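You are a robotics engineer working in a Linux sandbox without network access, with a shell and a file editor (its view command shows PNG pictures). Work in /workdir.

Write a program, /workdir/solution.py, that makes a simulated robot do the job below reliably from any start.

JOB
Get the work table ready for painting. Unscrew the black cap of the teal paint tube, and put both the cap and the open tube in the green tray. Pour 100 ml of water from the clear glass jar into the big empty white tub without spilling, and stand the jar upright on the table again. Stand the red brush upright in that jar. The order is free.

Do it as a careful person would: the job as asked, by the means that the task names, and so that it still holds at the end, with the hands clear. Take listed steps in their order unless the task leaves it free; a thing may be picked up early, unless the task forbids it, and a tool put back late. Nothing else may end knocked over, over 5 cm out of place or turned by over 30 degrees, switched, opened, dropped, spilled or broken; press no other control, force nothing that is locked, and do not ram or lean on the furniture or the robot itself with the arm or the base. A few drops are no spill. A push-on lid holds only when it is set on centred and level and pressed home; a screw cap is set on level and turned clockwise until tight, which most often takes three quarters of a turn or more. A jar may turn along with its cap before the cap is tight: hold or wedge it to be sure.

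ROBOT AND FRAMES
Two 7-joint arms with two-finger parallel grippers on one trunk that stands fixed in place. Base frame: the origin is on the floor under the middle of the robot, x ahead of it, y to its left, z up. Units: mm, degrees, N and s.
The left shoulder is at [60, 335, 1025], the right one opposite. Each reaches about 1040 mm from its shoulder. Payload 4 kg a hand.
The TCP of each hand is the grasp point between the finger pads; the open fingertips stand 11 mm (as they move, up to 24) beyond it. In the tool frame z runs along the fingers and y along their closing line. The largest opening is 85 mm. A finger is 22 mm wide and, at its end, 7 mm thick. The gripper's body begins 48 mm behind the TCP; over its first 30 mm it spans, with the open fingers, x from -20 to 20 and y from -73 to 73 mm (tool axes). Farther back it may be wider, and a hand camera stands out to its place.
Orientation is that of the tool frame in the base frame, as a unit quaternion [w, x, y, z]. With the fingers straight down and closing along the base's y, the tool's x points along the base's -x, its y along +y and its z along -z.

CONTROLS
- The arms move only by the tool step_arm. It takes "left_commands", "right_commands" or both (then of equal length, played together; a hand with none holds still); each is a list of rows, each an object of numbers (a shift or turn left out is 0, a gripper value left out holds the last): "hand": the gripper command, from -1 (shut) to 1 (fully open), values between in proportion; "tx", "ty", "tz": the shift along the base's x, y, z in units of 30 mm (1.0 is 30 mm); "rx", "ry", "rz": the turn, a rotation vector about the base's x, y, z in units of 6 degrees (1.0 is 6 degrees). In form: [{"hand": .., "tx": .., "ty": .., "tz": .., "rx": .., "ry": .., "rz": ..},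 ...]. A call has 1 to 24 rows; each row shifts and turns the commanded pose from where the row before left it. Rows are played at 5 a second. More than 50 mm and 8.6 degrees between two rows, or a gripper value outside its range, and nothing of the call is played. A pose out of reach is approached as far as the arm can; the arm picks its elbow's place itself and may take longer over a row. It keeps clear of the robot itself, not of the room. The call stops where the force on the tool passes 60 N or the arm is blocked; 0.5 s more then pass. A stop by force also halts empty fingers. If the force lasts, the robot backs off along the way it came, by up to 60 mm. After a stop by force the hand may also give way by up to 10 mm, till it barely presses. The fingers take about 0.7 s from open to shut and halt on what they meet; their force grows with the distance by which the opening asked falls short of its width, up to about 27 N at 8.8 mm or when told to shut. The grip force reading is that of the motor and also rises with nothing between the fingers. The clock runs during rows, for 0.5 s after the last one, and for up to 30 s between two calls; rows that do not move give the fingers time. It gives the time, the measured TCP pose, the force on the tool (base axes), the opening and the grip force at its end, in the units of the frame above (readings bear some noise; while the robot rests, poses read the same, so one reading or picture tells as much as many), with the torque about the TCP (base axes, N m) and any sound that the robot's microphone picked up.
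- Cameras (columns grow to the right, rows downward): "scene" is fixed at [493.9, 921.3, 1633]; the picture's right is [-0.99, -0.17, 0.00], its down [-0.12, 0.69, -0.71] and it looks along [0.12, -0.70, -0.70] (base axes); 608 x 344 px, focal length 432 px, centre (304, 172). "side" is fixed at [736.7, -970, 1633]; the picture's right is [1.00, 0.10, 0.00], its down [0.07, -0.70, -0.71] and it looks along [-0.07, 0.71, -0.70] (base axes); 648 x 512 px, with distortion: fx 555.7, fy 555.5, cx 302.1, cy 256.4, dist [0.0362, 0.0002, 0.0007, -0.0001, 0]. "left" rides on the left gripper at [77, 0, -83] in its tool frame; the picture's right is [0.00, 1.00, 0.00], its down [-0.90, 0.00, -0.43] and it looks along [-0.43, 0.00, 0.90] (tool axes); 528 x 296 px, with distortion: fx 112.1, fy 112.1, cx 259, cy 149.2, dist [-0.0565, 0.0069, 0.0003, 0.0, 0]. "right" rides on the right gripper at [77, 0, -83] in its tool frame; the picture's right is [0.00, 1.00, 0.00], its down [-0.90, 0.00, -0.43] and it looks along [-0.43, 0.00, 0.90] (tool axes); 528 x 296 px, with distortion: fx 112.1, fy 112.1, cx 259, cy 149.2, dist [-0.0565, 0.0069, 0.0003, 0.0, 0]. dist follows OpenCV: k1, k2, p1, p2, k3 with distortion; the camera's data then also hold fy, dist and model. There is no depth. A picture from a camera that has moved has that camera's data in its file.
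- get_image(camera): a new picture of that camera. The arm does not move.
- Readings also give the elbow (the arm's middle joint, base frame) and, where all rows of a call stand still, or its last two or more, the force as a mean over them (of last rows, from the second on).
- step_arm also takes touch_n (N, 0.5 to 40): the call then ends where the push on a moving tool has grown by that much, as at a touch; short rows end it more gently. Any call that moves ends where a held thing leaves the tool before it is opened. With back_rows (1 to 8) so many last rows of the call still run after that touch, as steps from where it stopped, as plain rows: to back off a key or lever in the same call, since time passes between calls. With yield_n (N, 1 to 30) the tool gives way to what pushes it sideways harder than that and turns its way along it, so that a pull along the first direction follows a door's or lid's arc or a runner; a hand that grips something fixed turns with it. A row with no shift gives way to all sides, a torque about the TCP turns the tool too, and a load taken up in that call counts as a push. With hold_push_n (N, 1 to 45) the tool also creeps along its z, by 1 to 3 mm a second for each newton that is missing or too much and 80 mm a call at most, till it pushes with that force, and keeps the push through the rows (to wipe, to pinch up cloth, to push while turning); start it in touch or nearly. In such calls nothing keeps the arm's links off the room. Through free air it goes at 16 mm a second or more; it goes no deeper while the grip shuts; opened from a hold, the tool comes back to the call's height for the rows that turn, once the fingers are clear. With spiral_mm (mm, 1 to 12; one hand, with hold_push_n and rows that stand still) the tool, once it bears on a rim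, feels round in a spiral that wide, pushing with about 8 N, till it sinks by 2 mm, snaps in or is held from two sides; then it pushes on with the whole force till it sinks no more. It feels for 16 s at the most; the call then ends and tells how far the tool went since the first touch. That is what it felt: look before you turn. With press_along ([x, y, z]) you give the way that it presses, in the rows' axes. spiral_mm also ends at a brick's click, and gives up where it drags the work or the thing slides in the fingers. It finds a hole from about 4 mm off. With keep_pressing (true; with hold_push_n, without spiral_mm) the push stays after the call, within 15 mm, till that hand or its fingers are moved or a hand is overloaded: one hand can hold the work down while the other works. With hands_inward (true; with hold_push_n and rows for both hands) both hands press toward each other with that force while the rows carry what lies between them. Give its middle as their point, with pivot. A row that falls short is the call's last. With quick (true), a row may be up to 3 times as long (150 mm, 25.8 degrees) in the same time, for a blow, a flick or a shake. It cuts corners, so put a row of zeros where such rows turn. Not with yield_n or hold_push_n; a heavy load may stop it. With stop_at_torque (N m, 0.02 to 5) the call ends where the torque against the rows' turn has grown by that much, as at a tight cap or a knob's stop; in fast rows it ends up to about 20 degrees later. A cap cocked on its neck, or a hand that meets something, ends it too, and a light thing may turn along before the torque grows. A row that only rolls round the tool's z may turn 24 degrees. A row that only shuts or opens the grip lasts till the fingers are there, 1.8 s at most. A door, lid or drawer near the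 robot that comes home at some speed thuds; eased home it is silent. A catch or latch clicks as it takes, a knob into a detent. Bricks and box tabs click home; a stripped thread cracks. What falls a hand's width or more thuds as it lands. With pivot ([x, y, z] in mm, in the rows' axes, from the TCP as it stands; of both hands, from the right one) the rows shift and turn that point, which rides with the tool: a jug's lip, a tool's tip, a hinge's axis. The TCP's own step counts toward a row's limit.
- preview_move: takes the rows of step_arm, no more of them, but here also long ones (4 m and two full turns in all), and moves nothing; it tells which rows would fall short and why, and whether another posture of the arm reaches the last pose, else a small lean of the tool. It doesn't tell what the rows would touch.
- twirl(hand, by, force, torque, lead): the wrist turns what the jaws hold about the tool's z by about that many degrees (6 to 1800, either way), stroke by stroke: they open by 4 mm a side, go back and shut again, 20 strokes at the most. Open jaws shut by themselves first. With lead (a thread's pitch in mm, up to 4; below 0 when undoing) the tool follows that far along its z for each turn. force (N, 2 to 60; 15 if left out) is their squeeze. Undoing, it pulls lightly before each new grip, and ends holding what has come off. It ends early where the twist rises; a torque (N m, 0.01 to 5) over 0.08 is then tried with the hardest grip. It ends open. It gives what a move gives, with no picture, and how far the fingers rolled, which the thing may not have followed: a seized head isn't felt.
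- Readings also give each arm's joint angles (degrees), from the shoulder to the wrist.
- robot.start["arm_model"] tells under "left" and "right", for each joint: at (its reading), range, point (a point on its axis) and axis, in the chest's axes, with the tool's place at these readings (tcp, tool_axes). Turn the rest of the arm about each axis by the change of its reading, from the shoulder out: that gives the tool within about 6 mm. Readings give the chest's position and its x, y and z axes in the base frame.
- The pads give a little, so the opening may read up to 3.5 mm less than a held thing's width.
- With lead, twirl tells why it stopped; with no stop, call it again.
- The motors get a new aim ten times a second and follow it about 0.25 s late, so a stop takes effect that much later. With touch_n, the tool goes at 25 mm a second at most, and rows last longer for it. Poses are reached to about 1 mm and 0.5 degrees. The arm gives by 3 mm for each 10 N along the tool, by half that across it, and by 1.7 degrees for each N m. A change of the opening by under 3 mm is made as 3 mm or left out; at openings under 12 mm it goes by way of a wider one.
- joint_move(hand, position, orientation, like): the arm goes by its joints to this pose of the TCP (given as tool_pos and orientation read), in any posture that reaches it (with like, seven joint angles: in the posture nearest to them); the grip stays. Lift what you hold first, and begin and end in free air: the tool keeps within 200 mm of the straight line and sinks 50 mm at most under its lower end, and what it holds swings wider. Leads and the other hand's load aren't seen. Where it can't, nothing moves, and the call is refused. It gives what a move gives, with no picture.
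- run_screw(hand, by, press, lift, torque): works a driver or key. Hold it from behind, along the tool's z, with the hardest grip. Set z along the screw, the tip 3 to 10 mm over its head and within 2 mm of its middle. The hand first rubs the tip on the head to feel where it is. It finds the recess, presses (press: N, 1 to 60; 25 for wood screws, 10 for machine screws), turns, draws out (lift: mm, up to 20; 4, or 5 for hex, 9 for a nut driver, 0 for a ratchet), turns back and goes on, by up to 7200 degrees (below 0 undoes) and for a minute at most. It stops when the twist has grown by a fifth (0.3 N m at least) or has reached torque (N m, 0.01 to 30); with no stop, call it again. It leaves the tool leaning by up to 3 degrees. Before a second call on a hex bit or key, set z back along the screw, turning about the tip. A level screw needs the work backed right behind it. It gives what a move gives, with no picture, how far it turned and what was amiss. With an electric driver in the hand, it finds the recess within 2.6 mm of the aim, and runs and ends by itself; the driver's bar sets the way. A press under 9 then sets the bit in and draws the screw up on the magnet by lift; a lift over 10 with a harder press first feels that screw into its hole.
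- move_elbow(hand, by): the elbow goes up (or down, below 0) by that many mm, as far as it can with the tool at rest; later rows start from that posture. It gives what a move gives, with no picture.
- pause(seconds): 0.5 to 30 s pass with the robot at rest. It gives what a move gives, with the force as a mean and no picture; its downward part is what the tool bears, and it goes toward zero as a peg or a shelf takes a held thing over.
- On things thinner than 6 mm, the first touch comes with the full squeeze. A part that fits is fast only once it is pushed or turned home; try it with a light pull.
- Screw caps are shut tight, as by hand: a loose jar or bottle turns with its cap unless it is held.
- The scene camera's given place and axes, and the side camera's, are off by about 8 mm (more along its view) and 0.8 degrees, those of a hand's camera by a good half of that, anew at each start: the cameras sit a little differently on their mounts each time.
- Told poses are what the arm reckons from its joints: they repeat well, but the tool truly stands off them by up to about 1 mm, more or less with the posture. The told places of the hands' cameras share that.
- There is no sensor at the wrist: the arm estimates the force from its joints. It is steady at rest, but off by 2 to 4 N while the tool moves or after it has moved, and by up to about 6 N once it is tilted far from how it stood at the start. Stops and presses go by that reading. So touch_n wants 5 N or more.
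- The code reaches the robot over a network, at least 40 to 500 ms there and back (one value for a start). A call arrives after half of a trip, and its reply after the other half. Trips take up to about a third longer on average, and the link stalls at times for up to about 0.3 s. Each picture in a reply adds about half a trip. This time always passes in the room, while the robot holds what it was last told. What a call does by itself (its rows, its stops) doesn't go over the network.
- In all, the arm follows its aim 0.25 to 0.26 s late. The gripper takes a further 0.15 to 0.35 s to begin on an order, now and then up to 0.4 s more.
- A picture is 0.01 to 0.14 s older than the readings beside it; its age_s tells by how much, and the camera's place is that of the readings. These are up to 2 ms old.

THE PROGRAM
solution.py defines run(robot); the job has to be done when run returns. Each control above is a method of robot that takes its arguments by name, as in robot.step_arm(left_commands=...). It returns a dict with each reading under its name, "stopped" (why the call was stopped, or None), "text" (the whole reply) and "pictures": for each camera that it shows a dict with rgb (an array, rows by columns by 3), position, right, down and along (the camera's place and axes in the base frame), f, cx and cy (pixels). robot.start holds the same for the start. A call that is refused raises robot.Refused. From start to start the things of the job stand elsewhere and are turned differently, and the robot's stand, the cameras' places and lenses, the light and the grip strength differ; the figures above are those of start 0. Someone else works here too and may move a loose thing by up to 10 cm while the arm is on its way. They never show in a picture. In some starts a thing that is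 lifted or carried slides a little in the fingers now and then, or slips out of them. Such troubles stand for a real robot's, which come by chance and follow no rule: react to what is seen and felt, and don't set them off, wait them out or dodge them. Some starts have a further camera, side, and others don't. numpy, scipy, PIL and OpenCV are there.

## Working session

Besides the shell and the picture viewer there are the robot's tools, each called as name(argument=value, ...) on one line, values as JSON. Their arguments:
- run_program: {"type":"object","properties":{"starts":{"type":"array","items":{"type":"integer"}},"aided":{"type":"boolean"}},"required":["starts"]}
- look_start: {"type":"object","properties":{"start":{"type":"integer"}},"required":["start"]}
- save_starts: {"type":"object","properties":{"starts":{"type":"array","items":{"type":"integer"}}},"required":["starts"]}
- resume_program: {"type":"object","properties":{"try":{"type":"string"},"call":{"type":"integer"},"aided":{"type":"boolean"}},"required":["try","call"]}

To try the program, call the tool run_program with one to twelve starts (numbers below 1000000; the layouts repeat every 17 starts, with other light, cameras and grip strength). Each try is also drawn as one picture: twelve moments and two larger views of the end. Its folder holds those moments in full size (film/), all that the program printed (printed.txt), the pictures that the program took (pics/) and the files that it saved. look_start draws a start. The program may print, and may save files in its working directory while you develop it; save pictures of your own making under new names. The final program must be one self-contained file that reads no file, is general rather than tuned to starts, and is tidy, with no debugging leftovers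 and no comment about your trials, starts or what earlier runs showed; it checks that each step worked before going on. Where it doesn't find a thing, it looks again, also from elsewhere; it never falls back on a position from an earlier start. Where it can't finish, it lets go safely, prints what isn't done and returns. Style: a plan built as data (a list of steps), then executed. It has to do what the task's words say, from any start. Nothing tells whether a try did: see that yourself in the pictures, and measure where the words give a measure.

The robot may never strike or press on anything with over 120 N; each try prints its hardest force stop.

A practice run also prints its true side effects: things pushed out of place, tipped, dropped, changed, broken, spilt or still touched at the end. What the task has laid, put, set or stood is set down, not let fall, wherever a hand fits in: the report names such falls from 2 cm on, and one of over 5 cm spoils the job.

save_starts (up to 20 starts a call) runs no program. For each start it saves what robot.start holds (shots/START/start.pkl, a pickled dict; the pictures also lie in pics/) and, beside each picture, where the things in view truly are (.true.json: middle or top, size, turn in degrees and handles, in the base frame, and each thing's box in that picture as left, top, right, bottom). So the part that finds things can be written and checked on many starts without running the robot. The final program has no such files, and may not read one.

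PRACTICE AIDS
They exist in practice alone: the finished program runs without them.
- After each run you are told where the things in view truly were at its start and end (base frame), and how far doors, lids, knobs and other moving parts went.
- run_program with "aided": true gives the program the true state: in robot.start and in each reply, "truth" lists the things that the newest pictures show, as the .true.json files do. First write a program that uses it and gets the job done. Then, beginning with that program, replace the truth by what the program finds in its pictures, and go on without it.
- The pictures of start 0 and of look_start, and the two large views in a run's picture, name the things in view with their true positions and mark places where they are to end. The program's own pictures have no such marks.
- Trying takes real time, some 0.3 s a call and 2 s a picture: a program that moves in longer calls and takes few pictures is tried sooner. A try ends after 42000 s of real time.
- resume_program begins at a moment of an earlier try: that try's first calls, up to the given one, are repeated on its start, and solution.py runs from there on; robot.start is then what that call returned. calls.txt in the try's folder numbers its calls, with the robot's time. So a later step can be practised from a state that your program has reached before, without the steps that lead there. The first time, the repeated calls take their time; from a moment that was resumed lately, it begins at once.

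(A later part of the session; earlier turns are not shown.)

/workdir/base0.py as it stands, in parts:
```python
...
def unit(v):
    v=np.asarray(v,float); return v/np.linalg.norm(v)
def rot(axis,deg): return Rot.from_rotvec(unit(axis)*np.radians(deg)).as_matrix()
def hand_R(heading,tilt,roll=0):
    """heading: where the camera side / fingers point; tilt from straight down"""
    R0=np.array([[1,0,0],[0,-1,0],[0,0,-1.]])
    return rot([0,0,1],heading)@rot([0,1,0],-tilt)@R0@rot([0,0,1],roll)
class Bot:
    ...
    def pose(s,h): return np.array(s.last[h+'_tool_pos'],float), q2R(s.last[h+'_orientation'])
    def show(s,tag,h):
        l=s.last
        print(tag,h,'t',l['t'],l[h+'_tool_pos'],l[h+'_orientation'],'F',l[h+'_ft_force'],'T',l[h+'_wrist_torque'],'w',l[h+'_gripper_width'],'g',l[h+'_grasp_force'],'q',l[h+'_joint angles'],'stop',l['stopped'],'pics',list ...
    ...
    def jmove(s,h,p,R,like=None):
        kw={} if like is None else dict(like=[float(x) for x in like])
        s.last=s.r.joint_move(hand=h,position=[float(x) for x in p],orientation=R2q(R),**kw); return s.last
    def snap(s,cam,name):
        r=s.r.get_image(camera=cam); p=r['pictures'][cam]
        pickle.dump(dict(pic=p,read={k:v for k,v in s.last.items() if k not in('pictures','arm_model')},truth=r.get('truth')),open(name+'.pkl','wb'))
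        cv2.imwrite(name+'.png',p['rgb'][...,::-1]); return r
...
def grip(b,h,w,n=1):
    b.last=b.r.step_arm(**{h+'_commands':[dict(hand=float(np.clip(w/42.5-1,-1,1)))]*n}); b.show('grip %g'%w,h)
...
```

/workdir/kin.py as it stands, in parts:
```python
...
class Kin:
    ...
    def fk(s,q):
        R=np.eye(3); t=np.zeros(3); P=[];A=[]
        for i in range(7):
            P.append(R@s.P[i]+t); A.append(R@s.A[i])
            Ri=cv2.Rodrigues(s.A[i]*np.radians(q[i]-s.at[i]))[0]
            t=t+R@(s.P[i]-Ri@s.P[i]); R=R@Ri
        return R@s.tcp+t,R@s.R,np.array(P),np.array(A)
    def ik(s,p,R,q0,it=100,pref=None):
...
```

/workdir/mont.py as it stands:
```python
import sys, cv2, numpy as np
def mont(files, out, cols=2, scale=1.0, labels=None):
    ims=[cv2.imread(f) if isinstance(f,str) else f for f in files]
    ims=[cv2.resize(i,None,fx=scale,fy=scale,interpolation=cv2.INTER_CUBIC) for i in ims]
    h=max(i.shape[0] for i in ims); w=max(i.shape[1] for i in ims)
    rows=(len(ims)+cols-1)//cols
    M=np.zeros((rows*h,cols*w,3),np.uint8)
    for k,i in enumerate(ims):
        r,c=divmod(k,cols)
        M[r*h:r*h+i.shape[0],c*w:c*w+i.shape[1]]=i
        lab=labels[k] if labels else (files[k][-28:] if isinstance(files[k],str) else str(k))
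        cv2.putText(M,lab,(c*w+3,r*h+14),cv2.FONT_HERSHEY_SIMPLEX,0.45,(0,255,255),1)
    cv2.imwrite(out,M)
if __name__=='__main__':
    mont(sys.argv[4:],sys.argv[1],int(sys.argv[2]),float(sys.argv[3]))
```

View /workdir/v/a.png

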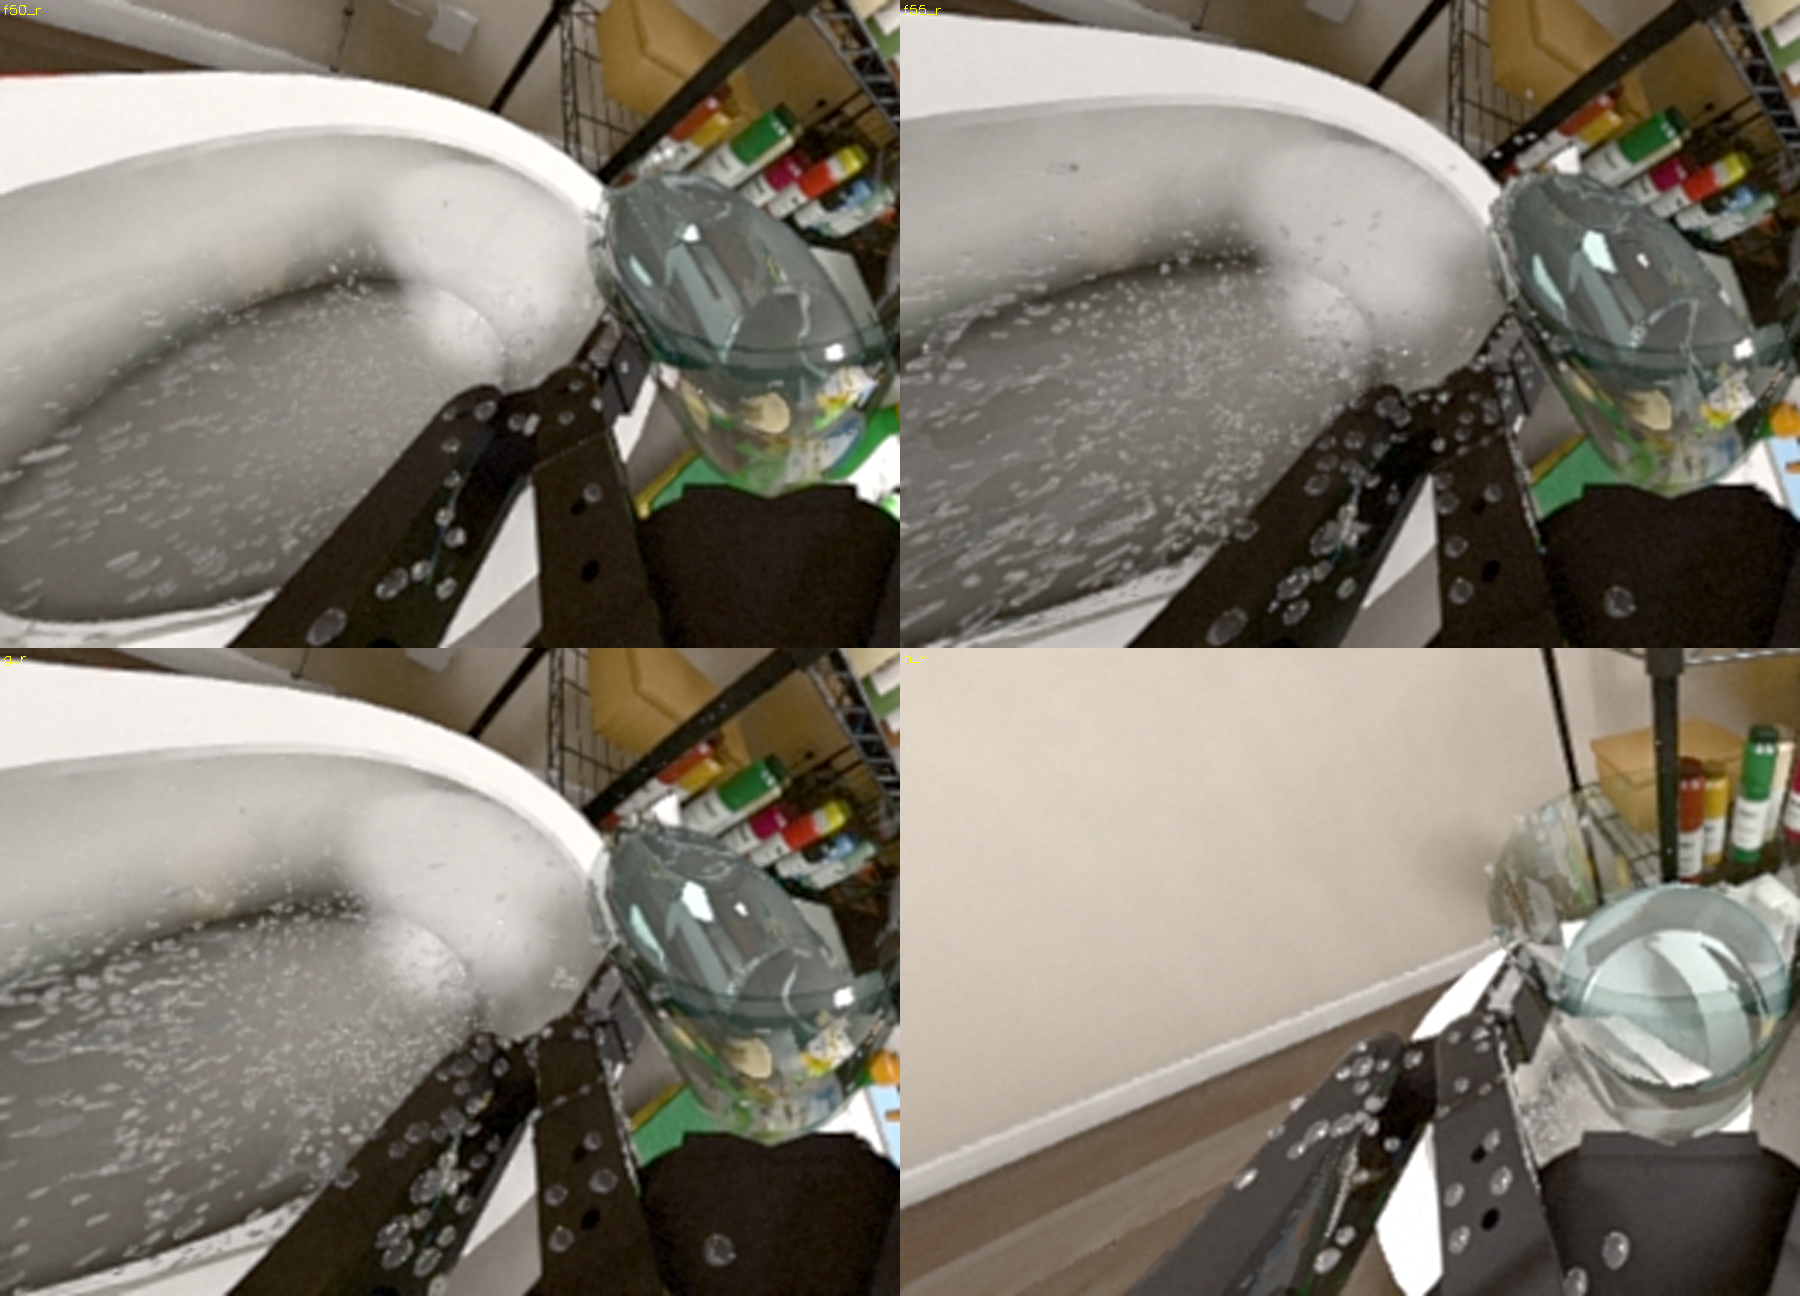

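View /workdir/v/b.png

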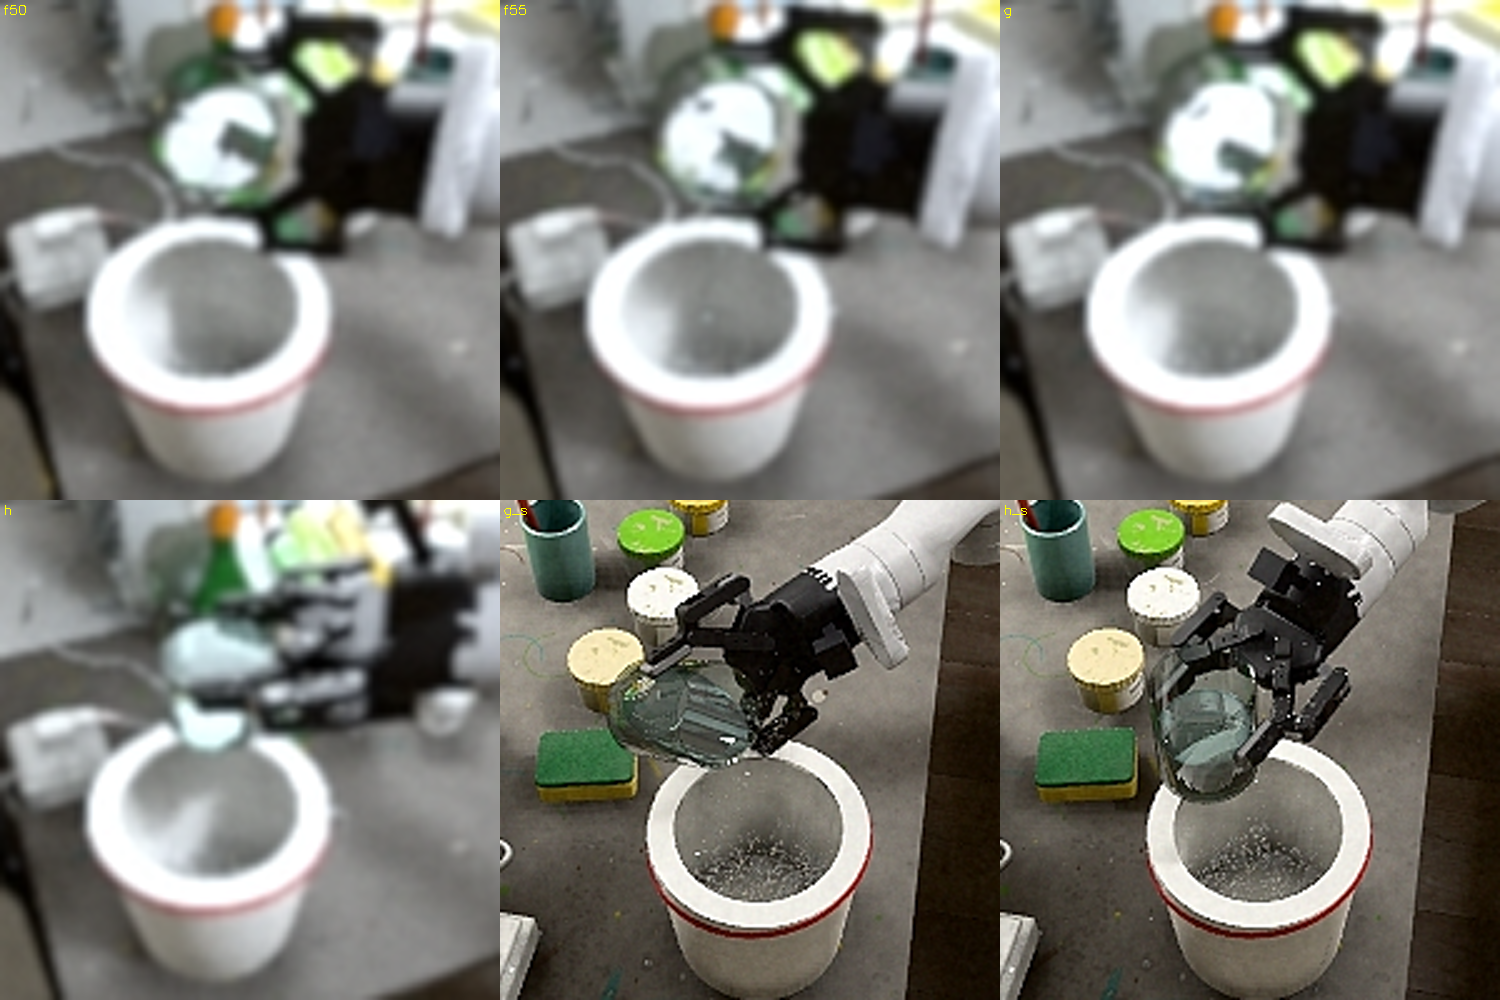

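```bash
cd /workdir
cat >> base0.py <<'E'
def glide(b,goals,v=45,w=8,hand=None,**kw):
    """goals: {hand:(p,R)}"""
    D={}
    for h,(p,R) in goals.items():
        p0,R0=b.pose(h); D[h]=(np.array(p,float)-p0,np.degrees(Rot.from_matrix(R@R0.T).as_rotvec()))
    need=max(max(np.linalg.norm(d)/v,np.linalg.norm(r)/w) for d,r in D.values())
    n=int(np.ceil(need))+1
    s=np.ones(n); s[0]=s[-1]=0.5; s/=s.sum()
    rows={h+'_commands':[dict(zip(('tx','ty','tz','rx','ry','rz'),map(float,np.r_[d/30,r/6]*k)),**({} if hand is None else dict(hand=hand))) for k in s] for h,(d,r) in D.items()}
    for i in range(0,n,24):
        b.last=b.r.step_arm(**{k:x[i:i+24] for k,x in rows.items()},**kw)
        if b.last['stopped']: print('STOP',b.last['stopped']); break
E
cat > t1.py <<'E'
from kin import *
st=pickle.load(open('shots/0/start.pkl','rb'))
K={h:Kin(st,h) for h in('left','right')}
def path(h,wps,q,pr=True):
    k=K[h]; p,R=k.fk(q)[:2]; out=[]
    for (p1,R1) in wps:
        rv=Rot.from_matrix(R1@R.T).as_rotvec(); worst=0; m6=999
        for a in np.linspace(0,1,15)[1:]:
            q,e,P=k.ik(p+(np.array(p1)-p)*a,Rot.from_rotvec(rv*a).as_matrix()@R,q); worst=max(worst,e); m6=min(m6,abs(q[5]))
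        p,R=np.array(p1,float),R1
        if pr: print(h,np.round(p1),q.round(0),round(worst,1),'min6',round(m6),'elbow',P[3].round(0),'wrist',P[5].round(0))
    return q
if __name__=='__main__':
    q=path('right',[([580,-190,1010],hand_R(140,0)),([520,-250,970],hand_R(85,50)),([500,-180,990],hand_R(40,20)),([540,-170,990],hand_R(-15,25))],K['right'].at)
    q=path('left',[([560,190,1010],hand_R(-140,0)),([520,200,1000],hand_R(-85,50)),([500,180,1000],hand_R(-40,20)),([540,170,1000],hand_R(15,25))],K['left'].at)
    for j,hd in[((394,-48),85),((443,-92),80),((393,131),80),((639,29),50),((552,233),60)]:
        j=np.r_[j,788.]; R=hand_R(hd,72); f=rot([0,0,1],hd)[:,0]; p=j-130*f+[0,0,120]
        like=np.array([10,50,0,110,50,-70,0.]); q,e,P=K['right'].ik(p,R,like,pref=like); print(q.round(0),e)
        path('right',[(j-110*f,R),(j,R),(j+[0,0,200],R),([500,400,1000],hand_R(60,72))],q)
E
python3 t1.py
```

```text
right [ 580 -190 1010] [  4.  35. -20.  67.  12.  80. 117.] 0.0 min6 80 elbow [ 298. -318. 1372.] wrist [ 580. -190. 1319.]
right [ 520 -250  970] [-37.  36. -27.  98. -38.  64. 120.] 0.0 min6 64 elbow [ 253. -485. 1365.] wrist [ 499. -486. 1169.]
right [ 500 -180  990] [  5.  13.  -9. 106. -10.  43.  32.] 0.0 min6 41 elbow [ 156. -327. 1434.] wrist [ 419. -248. 1281.]
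right [ 540 -170  990] [ 38.  18.  12. 102.  19.  43. -54.] 0.0 min6 38 elbow [ 166. -254. 1425.] wrist [ 414. -136. 1271.]
left [ 560  190 1010] [  3.  32. -22.  72.  12.  78. 116.] 0.2 min6 78 elbow [ 282.  323. 1382.] wrist [ 560.  190. 1319.]
left [ 520  200 1000] [-33.  32. -29.  98. -40.  62. 115.] 0.0 min6 62 elbow [ 244.  457. 1381.] wrist [ 499.  436. 1199.]
left [ 500  180 1000] [  4.  13. -11. 105.  -9.  45.  31.] 0.0 min6 43 elbow [ 152.  330. 1435.] wrist [ 419.  248. 1291.]
left [ 540  170 1000] [ 35.  17.   8. 101.  20.  45. -54.] 0.0 min6 40 elbow [ 166.  263. 1427.] wrist [ 414.  136. 1281.]
[-14.  47.  15. 130. 110. -84.  -1.] 0.000251044764476325
right [ 384. -158.  788.] [-13.  67.  11. 125. 100. -80.  14.] 0.1 min6 80 elbow [ 436. -425. 1187.] wrist [ 359. -451.  884.]
right [394. -48. 788.] [ -1.  67.   2. 127.  82. -75.  15.] 0.1 min6 75 elbow [ 448. -340. 1188.] wrist [ 368. -341.  884.]
right [394. -48. 988.] [ -1.  31.   2. 132.  93. -73. -18.] 0.0 min6 73 elbow [ 278. -338. 1385.] wrist [ 368. -341. 1084.]
right [ 500  400 1000] [ 60.  49.   3.  81.   7. -23.  -7.] 0.0 min6 23 elbow [ 225.  -58. 1300.] wrist [ 353.  145. 1096.]
[-17.  48.  18. 124. 109. -88.  -5.] 0.00023239444801995105
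right [ 424. -200.  788.] [-17.  67.  14. 120. 101. -83.   9.] 0.1 min6 83 elbow [ 429. -446. 1190.] wrist [ 373. -490.  884.]
right [443. -92. 788.] [ -5.  66.   6. 123.  85. -78.   9.] 0.1 min6 78 elbow [ 444. -367. 1193.] wrist [ 392. -382.  884.]
right [443. -92. 988.] [ -3.  33.   8. 127.  95. -77. -21.] 0.0 min6 77 elbow [ 287. -349. 1378.] wrist [ 392. -382. 1084.]
right [ 500  400 1000] [ 61.  49.   4.  81.   8. -23. -10.] 0.0 min6 23 elbow [ 222.  -55. 1299.] wrist [ 353.  145. 1096.]
[  8.  46.  -2. 141.  68. -73.   8.] 0.0003378518132427995
right [374.  23. 788.] [ 11.  70.  -2. 134.  62. -80.  23.] 0.2 min6 74 elbow [ 447. -258. 1172.] wrist [ 323. -267.  884.]
right [393. 131. 788.] [ 23.  67. -10. 124.  47. -72.  15.] 0.2 min6 72 elbow [ 419. -182. 1188.] wrist [ 342. -159.  884.]
right [393. 131. 988.] [ 19.  34. -16. 128.  54. -53. -11.] 0.0 min6 53 elbow [ 282. -260. 1375.] wrist [ 342. -159. 1084.]
right [ 500  400 1000] [ 57.  49.  -2.  81.   3. -22.  -1.] 0.0 min6 22 elbow [ 238.  -65. 1299.] wrist [ 353.  145. 1096.]
[  7.  46.   1. 133.  44. -72.  -1.] 0.0002456643735134007
right [568. -55. 788.] [  9.  67.   0. 125.  40. -81.   7.] 0.1 min6 73 elbow [ 443. -276. 1191.] wrist [ 379. -281.  884.]
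right [639.  29. 788.] [ 16.  66.  -3. 109.  32. -66.  -0.] 0.2 min6 66 elbow [ 430. -227. 1196.] wrist [ 450. -197.  884.]
right [639.  29. 988.] [ 14.  38.  -7. 113.  40. -45. -16.] 0.0 min6 45 elbow [ 313. -274. 1356.] wrist [ 450. -197. 1084.]
right [ 500  400 1000] [ 57.  49.  -2.  81.   3. -22.  -1.] 0.0 min6 22 elbow [ 237.  -65. 1299.] wrist [ 353.  145. 1096.]
[ 30.  47.  -7. 127.  25. -64.   2.] 0.0006135428499824153
right [497. 138. 788.] [ 32.  66.  -6. 118.  24. -74.   7.] 0.1 min6 65 elbow [ 390. -132. 1195.] wrist [ 350. -117.  884.]
right [552. 233. 788.] [ 37.  68.  -8.  99.  21. -57.   2.] 0.1 min6 57 elbow [ 375. -103. 1186.] wrist [405. -22. 884.]
right [552. 233. 988.] [ 34.  43. -12. 102.  24. -36.  -6.] 0.0 min6 36 elbow [ 299. -177. 1336.] wrist [ 405.  -22. 1084.]
right [ 500  400 1000] [ 57.  49.  -3.  81.   2. -22.   0.] 0.0 min6 22 elbow [ 239.  -66. 1299.] wrist [ 353.  145. 1096.]
```

```bash
cd /workdir; cat base0.py > solution.py; cat >> solution.py <<'E'
def run(robot):
    b=Bot(robot)
    pickle.dump(robot.start,open('start.pkl','wb'))
    tr={t['name']:t for t in robot.start['truth']}
    views=[((580,190,1010),140,0),((520,230,1000),85,50),((500,180,1000),40,20),((540,170,1000),-15,25)]
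    for i,(p,h,t) in enumerate(views):
        glide(b,{'right':((p[0],-p[1],p[2]),hand_R(h,t)),'left':(p,hand_R(-h,t))})
        b.snap('right','sr%d'%i); b.snap('left','sl%d'%i)
    br=np.array(tr['flat brush']['centre']); R=hand_R(-20,60); f=rot([0,0,1],-20)[:,0]
    c=np.array(tr['paint tube']['centre']); d=unit([1,1,0]); Rt=hand_R(45,20)
    glide(b,{'left':(br+[0,0,100]-130*f,R),'right':(c+40*d+[0,0,12]-100*Rt[:,2],Rt)}); b.snap('left','brush0'); b.snap('right','tube0')
    glide(b,{'left':(br+[0,0,80]-60*f,R)}); b.snap('left','brush1')
    glide(b,{'left':((420,450,1150),hand_R(-20,50)),'right':((500,-200,1000),hand_R(60,30))})
    j=np.array(tr['rinsing jar']['centre']); j[2]=788
    hd=float(np.interp(j[0],[400,640],[85,52])); f=rot([0,0,1],hd)[:,0]
    b.jmove('right',j-130*f+[0,0,200],hand_R(hd,72),like=[10,40,0,125,60,-70,0]); b.show('jm','right'); b.snap('right','jar0')
    glide(b,{'right':(j-90*f+[0,0,75],hand_R(hd,72))}); b.snap('right','jar1')
    glide(b,{'right':(j-130*f+[0,0,0],hand_R(hd,72))}); b.snap('right','jar2')
    glide(b,{'right':(j-70*f,hand_R(hd,72))},v=30); b.snap('right','jar3')
    glide(b,{'right':(j-4*f,hand_R(hd,72))},v=15); b.snap('right','jar4'); b.show('at','right')
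    grip(b,'right',0); b.snap('right','jar5')
    glide(b,{'right':(j-4*f+[0,0,30],hand_R(hd,72))},v=10); b.snap('right','jar6')
    glide(b,{'right':(j-4*f+[0,0,200],hand_R(hd,72))},v=25); b.snap('right','jar7'); b.show('up','right')
E
```

```text
(no output)
```

run_program(starts=[0,20,21,23,27,30], aided=true)

```text
start 0: the program ran to its end; ended at 45 s after 34 calls; force stops 0; side effects: water jar is still touched; picture: runs/007_start0/film.png
truly, at the start (base frame, mm): paint tube middle [637.0, -127.0, 754.0], turned 90.0 degrees; letter tray middle [830.0, -310.0, 757.0], turned 90.0 degrees; rinsing jar middle [639.0, 29.0, 790.0], turned 139.0 degrees; mixing tub middle [586.0, 449.0, 819.0], turned -42.0 degrees; work table top [850.0, 0.0, 740.0], turned 0.0 degrees; flat brush middle [921.0, 70.0, 855.0], turned 110.0 degrees
truly, at the end (base frame, mm): paint tube middle [637.0, -127.0, 754.0], turned 90.0 degrees; letter tray middle [830.0, -310.0, 757.0], turned 90.0 degrees; rinsing jar middle [640.0, 30.0, 990.0], turned 138.0 degrees; mixing tub middle [586.0, 449.0, 819.0], turned -42.0 degrees; work table top [850.0, 0.0, 740.0], turned 0.0 degrees; flat brush middle [921.0, 70.0, 855.0], turned 110.0 degrees; gesso pot lid middle [760.0, 108.0, 789.0], turned -90.0 degrees; tube cap middle [690.0, -73.0, 760.0], turned 90.0 degrees; green paint pot lid middle [800.0, 12.0, 789.0], turned -90.0 degrees; yellow paint pot lid middle [765.0, -80.0, 789.0], turned -90.0 degrees; gesso pot middle [760.0, 108.0, 766.0], turned -90.0 degrees; green paint pot middle [800.0, 12.0, 766.0], turned -90.0 degrees; yellow paint pot middle [765.0, -80.0, 766.0], turned -90.0 degrees; varnish pot lid middle [795.0, 210.0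, 789.0], turned -90.0 degrees; brush pot middle [895.0, 60.0, 792.0], turned 0.0 degrees; varnish pot middle [795.0, 210.0, 766.0], turned -90.0 degrees
truly, parts that move: small spray bottle trigger turns from 0 (shut) to 20 (open) degrees: -0 at the start, -0 to -0 on the way, -0 at the end
jm right [559.4, -73.1, 987.5] F [-1.0, 1.3, 0.5] w 85.1 g 0.1 q [  3  32  -2 130  54 -60 -15] 
at right [636.9, 25.3, 787.0] F [-1.9, -0.1, 0.1] w 85.1 g 0.0 q [ 15  66  -3 108  36 -66   0] 
grip 0 right [636.4, 25.4, 787.7] F [-3.0, 0.2, 0.3] w 78.9 g 27.0 q [ 15  66  -3 108  36 -66   0] 
up right [636.3, 26.1, 987.9] F [-2.8, 0.5, -5.0] w 78.9 g 26.9 q [ 12  38  -8 112  45 -45 -18]

start 20: the program ran to its end; ended at 39 s after 34 calls; force stops 0; side effects: water jar is still touched; picture: runs/007_start20/film.png
truly, at the start (base frame, mm): paint tube middle [537.0, -177.0, 754.0], turned 90.0 degrees; letter tray middle [602.0, -429.0, 757.0], turned 170.0 degrees; rinsing jar middle [394.0, -48.0, 790.0], turned -169.0 degrees; mixing tub middle [438.0, 331.0, 819.0], turned -100.0 degrees; work table top [750.0, -50.0, 740.0], turned 0.0 degrees; flat brush middle [821.0, 20.0, 855.0], turned 110.0 degrees; tube cap middle [590.0, -123.0, 760.0], turned 90.0 degrees; yellow paint pot lid middle [665.0, -130.0, 789.0], turned -90.0 degrees
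truly, at the end (base frame, mm): paint tube middle [537.0, -177.0, 754.0], turned 90.0 degrees; letter tray middle [602.0, -429.0, 757.0], turned 170.0 degrees; rinsing jar middle [394.0, -48.0, 990.0], turned -169.0 degrees; mixing tub middle [438.0, 331.0, 819.0], turned -100.0 degrees; work table top [750.0, -50.0, 740.0], turned 0.0 degrees; flat brush middle [821.0, 20.0, 855.0], turned 110.0 degrees; tube cap middle [590.0, -123.0, 760.0], turned 90.0 degrees; yellow paint pot lid middle [665.0, -130.0, 789.0], turned -90.0 degrees; gesso pot lid middle [660.0, 58.0, 789.0], turned -90.0 degrees; yellow paint pot middle [665.0, -130.0, 766.0], turned -90.0 degrees; green paint pot lid middle [700.0, -38.0, 789.0], turned -90.0 degrees; gesso pot middle [660.0, 58.0, 766.0], turned -90.0 degrees; jar lid middle [730.0, 665.0, 1140.0], turned 0.0 degrees; texture paste jar middle [730.0, 665.0, 1102.0], turned 0.0 degrees; green paint pot middle [700.0, -38.0, 766.0], turned -90.0 degrees; varnish pot lid middle [695.0, 160.0, 789.0], turned -90.0 degrees
truly, parts that move: small spray bottle trigger turns from 0 (shut) to 20 (open) degrees: -0 at the start, -0 to -0 on the way, -0 at the end
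jm right [382.2, -177.3, 988.2] F [0.9, -2.5, -1.3] w 85.2 g 0.0 q [-21  32   6 129 114 -82 -17] 
at right [393.3, -51.6, 788.1] F [-0.1, -3.0, -0.9] w 85.2 g 0.0 q [ -8  68  -6 127  84 -67  16] 
grip 0 right [393.6, -52.0, 788.1] F [0.2, -1.5, -0.7] w 77.6 g 20.9 q [ -8  68  -6 127  84 -68  16] 
up right [393.6, -51.7, 988.2] F [0.5, -2.4, -7.1] w 77.6 g 20.9 q [ -9  32  -8 132  94 -68 -18]

start 21: the program ran to its end; ended at 56 s after 34 calls; force stops 0; side effects: water jar is still touched; picture: runs/007_start21/film.png
truly, at the start (base frame, mm): paint tube middle [537.0, -77.0, 754.0], turned 90.0 degrees; letter tray middle [583.0, -356.0, 757.0], turned -154.0 degrees; rinsing jar middle [393.0, 131.0, 790.0], turned -57.0 degrees; mixing tub middle [457.0, 330.0, 819.0], turned -126.0 degrees; work table top [750.0, 50.0, 740.0], turned 0.0 degrees; flat brush middle [821.0, 120.0, 855.0], turned 110.0 degrees; gesso pot lid middle [660.0, 158.0, 789.0], turned -90.0 degrees; gesso pot middle [660.0, 158.0, 766.0], turned -90.0 degrees; varnish pot lid middle [695.0, 260.0, 789.0], turned -90.0 degrees; tube cap middle [590.0, -23.0, 760.0], turned 90.0 degrees; green paint pot lid middle [700.0, 62.0, 789.0], turned -90.0 degrees; yellow paint pot lid middle [665.0, -30.0, 789.0], turned -90.0 degrees; varnish pot middle [695.0, 260.0, 766.0], turned -90.0 degrees
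truly, at the end (base frame, mm): paint tube middle [537.0, -77.0, 754.0], turned 90.0 degrees; letter tray middle [583.0, -356.0, 757.0], turned -154.0 degrees; rinsing jar middle [393.0, 131.0, 990.0], turned -56.0 degrees; mixing tub middle [457.0, 330.0, 819.0], turned -126.0 degrees; work table top [750.0, 50.0, 740.0], turned 0.0 degrees; flat brush middle [821.0, 120.0, 855.0], turned 110.0 degrees; gesso pot lid middle [660.0, 158.0, 789.0], turned -90.0 degrees; tube cap middle [590.0, -23.0, 760.0], turned 90.0 degrees; gesso pot middle [660.0, 158.0, 766.0], turned -90.0 degrees; green paint pot lid middle [700.0, 62.0, 789.0], turned -90.0 degrees; yellow paint pot lid middle [665.0, -30.0, 789.0], turned -90.0 degrees; varnish pot lid middle [695.0, 260.0, 789.0], turned -90.0 degrees; green paint pot middle [700.0, 62.0, 766.0], turned -90.0 degrees; yellow paint pot middle [665.0, -30.0, 766.0], turned -90.0 degrees; varnish pot middle [695.0, 260.0, 766.0], turned -90.0 degrees; jar lid middle [730.0, 765.0, 1140.0], turned 0.0 degrees
truly, parts that move: small spray bottle trigger turns from 0 (shut) to 20 (open) degrees: -0 at the start, -0 to -0 on the way, -0 at the end
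jm right [381.8, 1.4, 988.0] F [1.9, -2.0, 1.5] w 85.2 g 0.1 q [ -7  32 -19 133  83 -59 -15] 
at right [392.3, 127.3, 787.9] F [1.2, -2.5, 1.4] w 85.2 g 0.1 q [ 13  69 -19 120  57 -60  17] 
grip 0 right [392.5, 126.9, 788.1] F [1.0, -2.8, 1.1] w 78.8 g 32.8 q [ 13  69 -19 120  56 -60  17] 
up right [392.2, 127.1, 988.8] F [0.6, -2.0, -3.4] w 78.8 g 32.8 q [  6  38 -30 124  63 -46 -11]

start 23: the program ran to its end; ended at 43 s after 34 calls; force stops 0; side effects: water jar is still touched; picture: runs/007_start23/film.png
truly, at the start (base frame, mm): paint tube middle [587.0, -77.0, 754.0], turned 90.0 degrees; letter tray middle [780.0, -260.0, 757.0], turned 90.0 degrees; rinsing jar middle [571.0, 166.0, 790.0], turned -1.0 degrees; mixing tub middle [546.0, 357.0, 819.0], turned 173.0 degrees; work table top [800.0, 50.0, 740.0], turned 0.0 degrees; flat brush middle [871.0, 120.0, 855.0], turned 110.0 degrees
truly, at the end (base frame, mm): paint tube middle [587.0, -77.0, 754.0], turned 90.0 degrees; letter tray middle [780.0, -260.0, 757.0], turned 90.0 degrees; rinsing jar middle [571.0, 166.0, 990.0], turned -1.0 degrees; mixing tub middle [546.0, 357.0, 819.0], turned 173.0 degrees; work table top [800.0, 50.0, 740.0], turned 0.0 degrees; flat brush middle [871.0, 120.0, 855.0], turned 110.0 degrees; gesso pot lid middle [710.0, 158.0, 789.0], turned -90.0 degrees; gesso pot middle [710.0, 158.0, 766.0], turned -90.0 degrees; varnish pot lid middle [745.0, 260.0, 789.0], turned -90.0 degrees; green paint pot lid middle [750.0, 62.0, 789.0], turned -90.0 degrees; tube cap middle [640.0, -23.0, 760.0], turned 90.0 degrees; varnish pot middle [745.0, 260.0, 766.0], turned -90.0 degrees; green paint pot middle [750.0, 62.0, 766.0],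 turned -90.0 degrees; yellow paint pot lid middle [715.0, -30.0, 789.0], turned -90.0 degrees; yellow paint pot middle [715.0, -30.0, 766.0], turned -90.0 degrees; brush pot middle [845.0, 110.0, 792.0], turned 0.0 degrees
truly, parts that move: small spray bottle trigger turns from 0 (shut) to 20 (open) degrees: -0 at the start, -0 to -0 on the way, -0 at the end
jm right [508.5, 51.4, 987.0] F [-1.1, -2.6, 0.2] w 85.1 g 0.1 q [ 16  33  -7 128  45 -55 -12] 
at right [568.7, 162.0, 787.9] F [-2.8, -1.4, 0.8] w 85.1 g 0.1 q [ 27  67  -7 104  32 -61   1] 
grip 0 right [568.9, 162.2, 788.4] F [-2.4, -1.2, 1.1] w 79.2 g 31.6 q [ 27  67  -7 104  32 -61   1] 
up right [568.9, 161.8, 988.3] F [-2.3, -1.7, -3.8] w 79.2 g 31.8 q [ 24  40 -11 108  39 -41 -14]

start 27: the program ran to its end; ended at 47 s after 34 calls; force stops 0; side effects: water jar is still touched; picture: runs/007_start27/film.png
truly, at the start (base frame, mm): paint tube middle [587.0, -127.0, 754.0], turned 90.0 degrees; letter tray middle [693.0, -433.0, 757.0], turned 18.0 degrees; rinsing jar middle [510.0, 12.0, 790.0], turned 94.0 degrees; mixing tub middle [489.0, 226.0, 819.0], turned -72.0 degrees; work table top [800.0, 0.0, 740.0], turned 0.0 degrees; flat brush middle [871.0, 70.0, 855.0], turned 110.0 degrees; gesso pot lid middle [710.0, 108.0, 789.0], turned -90.0 degrees
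truly, at the end (base frame, mm): paint tube middle [587.0, -127.0, 754.0], turned 90.0 degrees; letter tray middle [693.0, -433.0, 757.0], turned 18.0 degrees; rinsing jar middle [510.0, 12.0, 990.0], turned 95.0 degrees; mixing tub middle [489.0, 226.0, 819.0], turned -72.0 degrees; work table top [800.0, 0.0, 740.0], turned 0.0 degrees; flat brush middle [871.0, 70.0, 855.0], turned 110.0 degrees; tube cap middle [640.0, -73.0, 760.0], turned 90.0 degrees; yellow paint pot lid middle [715.0, -80.0, 789.0], turned -90.0 degrees; gesso pot lid middle [710.0, 108.0, 789.0], turned -90.0 degrees; green paint pot lid middle [750.0, 12.0, 789.0], turned -90.0 degrees; yellow paint pot middle [715.0, -80.0, 766.0], turned -90.0 degrees; gesso pot middle [710.0, 108.0, 766.0], turned -90.0 degrees; green paint pot middle [750.0, 12.0, 766.0], turned -90.0 degrees; varnish pot lid middle [745.0, 210.0, 789.0], turned -90.0 degrees; varnish pot middle [745.0, 210.0, 766.0], turned -90.0 degrees; brush pot middle [845.0, 60.0, 792.0], turned 0.0 degrees
truly, parts that move: small spray bottle trigger turns from 0 (shut) to 20 (open) degrees: -0 at the start, -0 to -0 on the way, -0 at the end
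jm right [465.1, -109.6, 987.8] F [0.7, -1.4, 2.1] w 85.2 g 0.1 q [ -8  31   3 132  86 -71 -18] 
at right [507.8, 8.3, 788.1] F [1.2, -1.0, 2.3] w 85.2 g 0.2 q [  5  66  -6 120  59 -70   8] 
grip 0 right [508.2, 8.0, 787.5] F [1.8, -0.1, 2.6] w 77.2 g 37.9 q [  5  66  -6 119  60 -70   8] 
up right [508.9, 7.6, 987.7] F [1.6, -1.6, -2.1] w 77.2 g 37.6 q [  3  35  -9 124  68 -58 -19]

start 30: the program ran to its end; ended at 39 s after 34 calls; force stops 0; side effects: green tray was pushed out of place; water jar is still touched; picture: runs/007_start30/film.png
truly, at the start (base frame, mm): paint tube middle [587.0, -127.0, 754.0], turned 90.0 degrees; letter tray middle [565.0, -391.0, 757.0], turned 13.0 degrees; rinsing jar middle [443.0, -92.0, 790.0], turned 115.0 degrees; mixing tub middle [505.0, 253.0, 819.0], turned 87.0 degrees; work table top [800.0, 0.0, 740.0], turned 0.0 degrees; flat brush middle [871.0, 70.0, 855.0], turned 110.0 degrees
truly, at the end (base frame, mm): paint tube middle [584.0, -115.0, 754.0], turned 57.0 degrees; letter tray middle [585.0, -273.0, 757.0], turned 11.0 degrees; rinsing jar middle [443.0, -88.0, 985.0], turned 115.0 degrees; mixing tub middle [505.0, 253.0, 819.0], turned 87.0 degrees; work table top [800.0, 0.0, 740.0], turned 0.0 degrees; flat brush middle [871.0, 70.0, 855.0], turned 110.0 degrees; tube cap middle [657.0, -98.0, 760.0], turned 57.0 degrees; yellow paint pot lid middle [715.0, -80.0, 789.0], turned -90.0 degrees; yellow paint pot middle [715.0, -80.0, 766.0], turned -90.0 degrees; green paint pot lid middle [750.0, 12.0, 789.0], turned -90.0 degrees; gesso pot lid middle [710.0, 108.0, 789.0], turned -90.0 degrees; green paint pot middle [750.0, 12.0, 766.0], turned -90.0 degrees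; gesso pot middle [710.0, 108.0, 766.0], turned -90.0 degrees; jar lid middle [780.0, 715.0, 1140.0], turned 0.0 degrees; texture paste jar middle [780.0, 715.0, 1102.0], turned 0.0 degrees
truly, parts that move: small spray bottle trigger turns from 0 (shut) to 20 (open) degrees: -0 at the start, -0 to -0 on the way, -0 at the end
jm right [417.9, -220.2, 988.1] F [2.5, -4.0, 0.4] w 85.2 g 0.1 q [-25  34   8 124 114 -85 -19] 
at right [443.5, -97.0, 792.6] F [-0.1, -15.2, 40.1] w 85.2 g 0.1 q [-12  65  -4 124  85 -68  10] 
grip 0 right [443.1, -96.0, 792.8] F [1.1, -13.4, 40.5] w 78.8 g 24.7 q [-12  65  -4 124  86 -68  10] 
up right [441.3, -93.0, 987.2] F [1.2, -4.7, -4.7] w 78.8 g 24.3 q [-14  35  -6 128  95 -71 -18]
```

```bash
cd /workdir; for r in runs/007*; do echo $r $(ls -ltr --time-style=+%H:%M:%S $r/solution.py $r/start.pkl $r/sr3.pkl $r/jar0.pkl $r/jar6.pkl $r/jar7.pkl $r/film.png| awk '{print $6,$7}' | sed 's/runs[^ ]*start[0-9]*\///' | tr '\n' ';'); done; R=runs/007_start21; python3 mont.py v/a.png 4 0.92 $R/{sr0,sr1,sr2,sr3,sl0,sl1,sl2,sl3,brush0,brush1,tube0,jar0,jar1,jar2,jar3,jar5}.png
```

```text
runs/007_start0 00:00:00 film.png;15:14:41 solution.py;15:14:42 start.pkl;15:15:25 sr3.pkl;15:16:38 jar0.pkl;15:17:38 jar6.pkl;15:17:55 jar7.pkl;
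runs/007_start20 00:00:00 film.png;15:14:46 solution.py;15:14:47 start.pkl;15:15:22 sr3.pkl;15:16:31 jar0.pkl;15:17:21 jar6.pkl;15:17:38 jar7.pkl;
runs/007_start21 00:00:00 film.png;15:13:54 solution.py;15:13:55 start.pkl;15:14:46 sr3.pkl;15:15:53 jar0.pkl;15:17:06 jar6.pkl;15:17:21 jar7.pkl;
runs/007_start23 00:00:00 film.png;15:13:54 solution.py;15:13:55 start.pkl;15:14:39 sr3.pkl;15:15:31 jar0.pkl;15:16:28 jar6.pkl;15:16:44 jar7.pkl;
runs/007_start27 00:00:00 film.png;15:13:54 solution.py;15:13:55 start.pkl;15:14:39 sr3.pkl;15:15:36 jar0.pkl;15:16:43 jar6.pkl;15:17:03 jar7.pkl;
runs/007_start30 00:00:00 film.png;15:13:55 solution.py;15:13:56 start.pkl;15:14:36 sr3.pkl;15:15:27 jar0.pkl;15:16:24 jar6.pkl;15:16:43 jar7.pkl;
```

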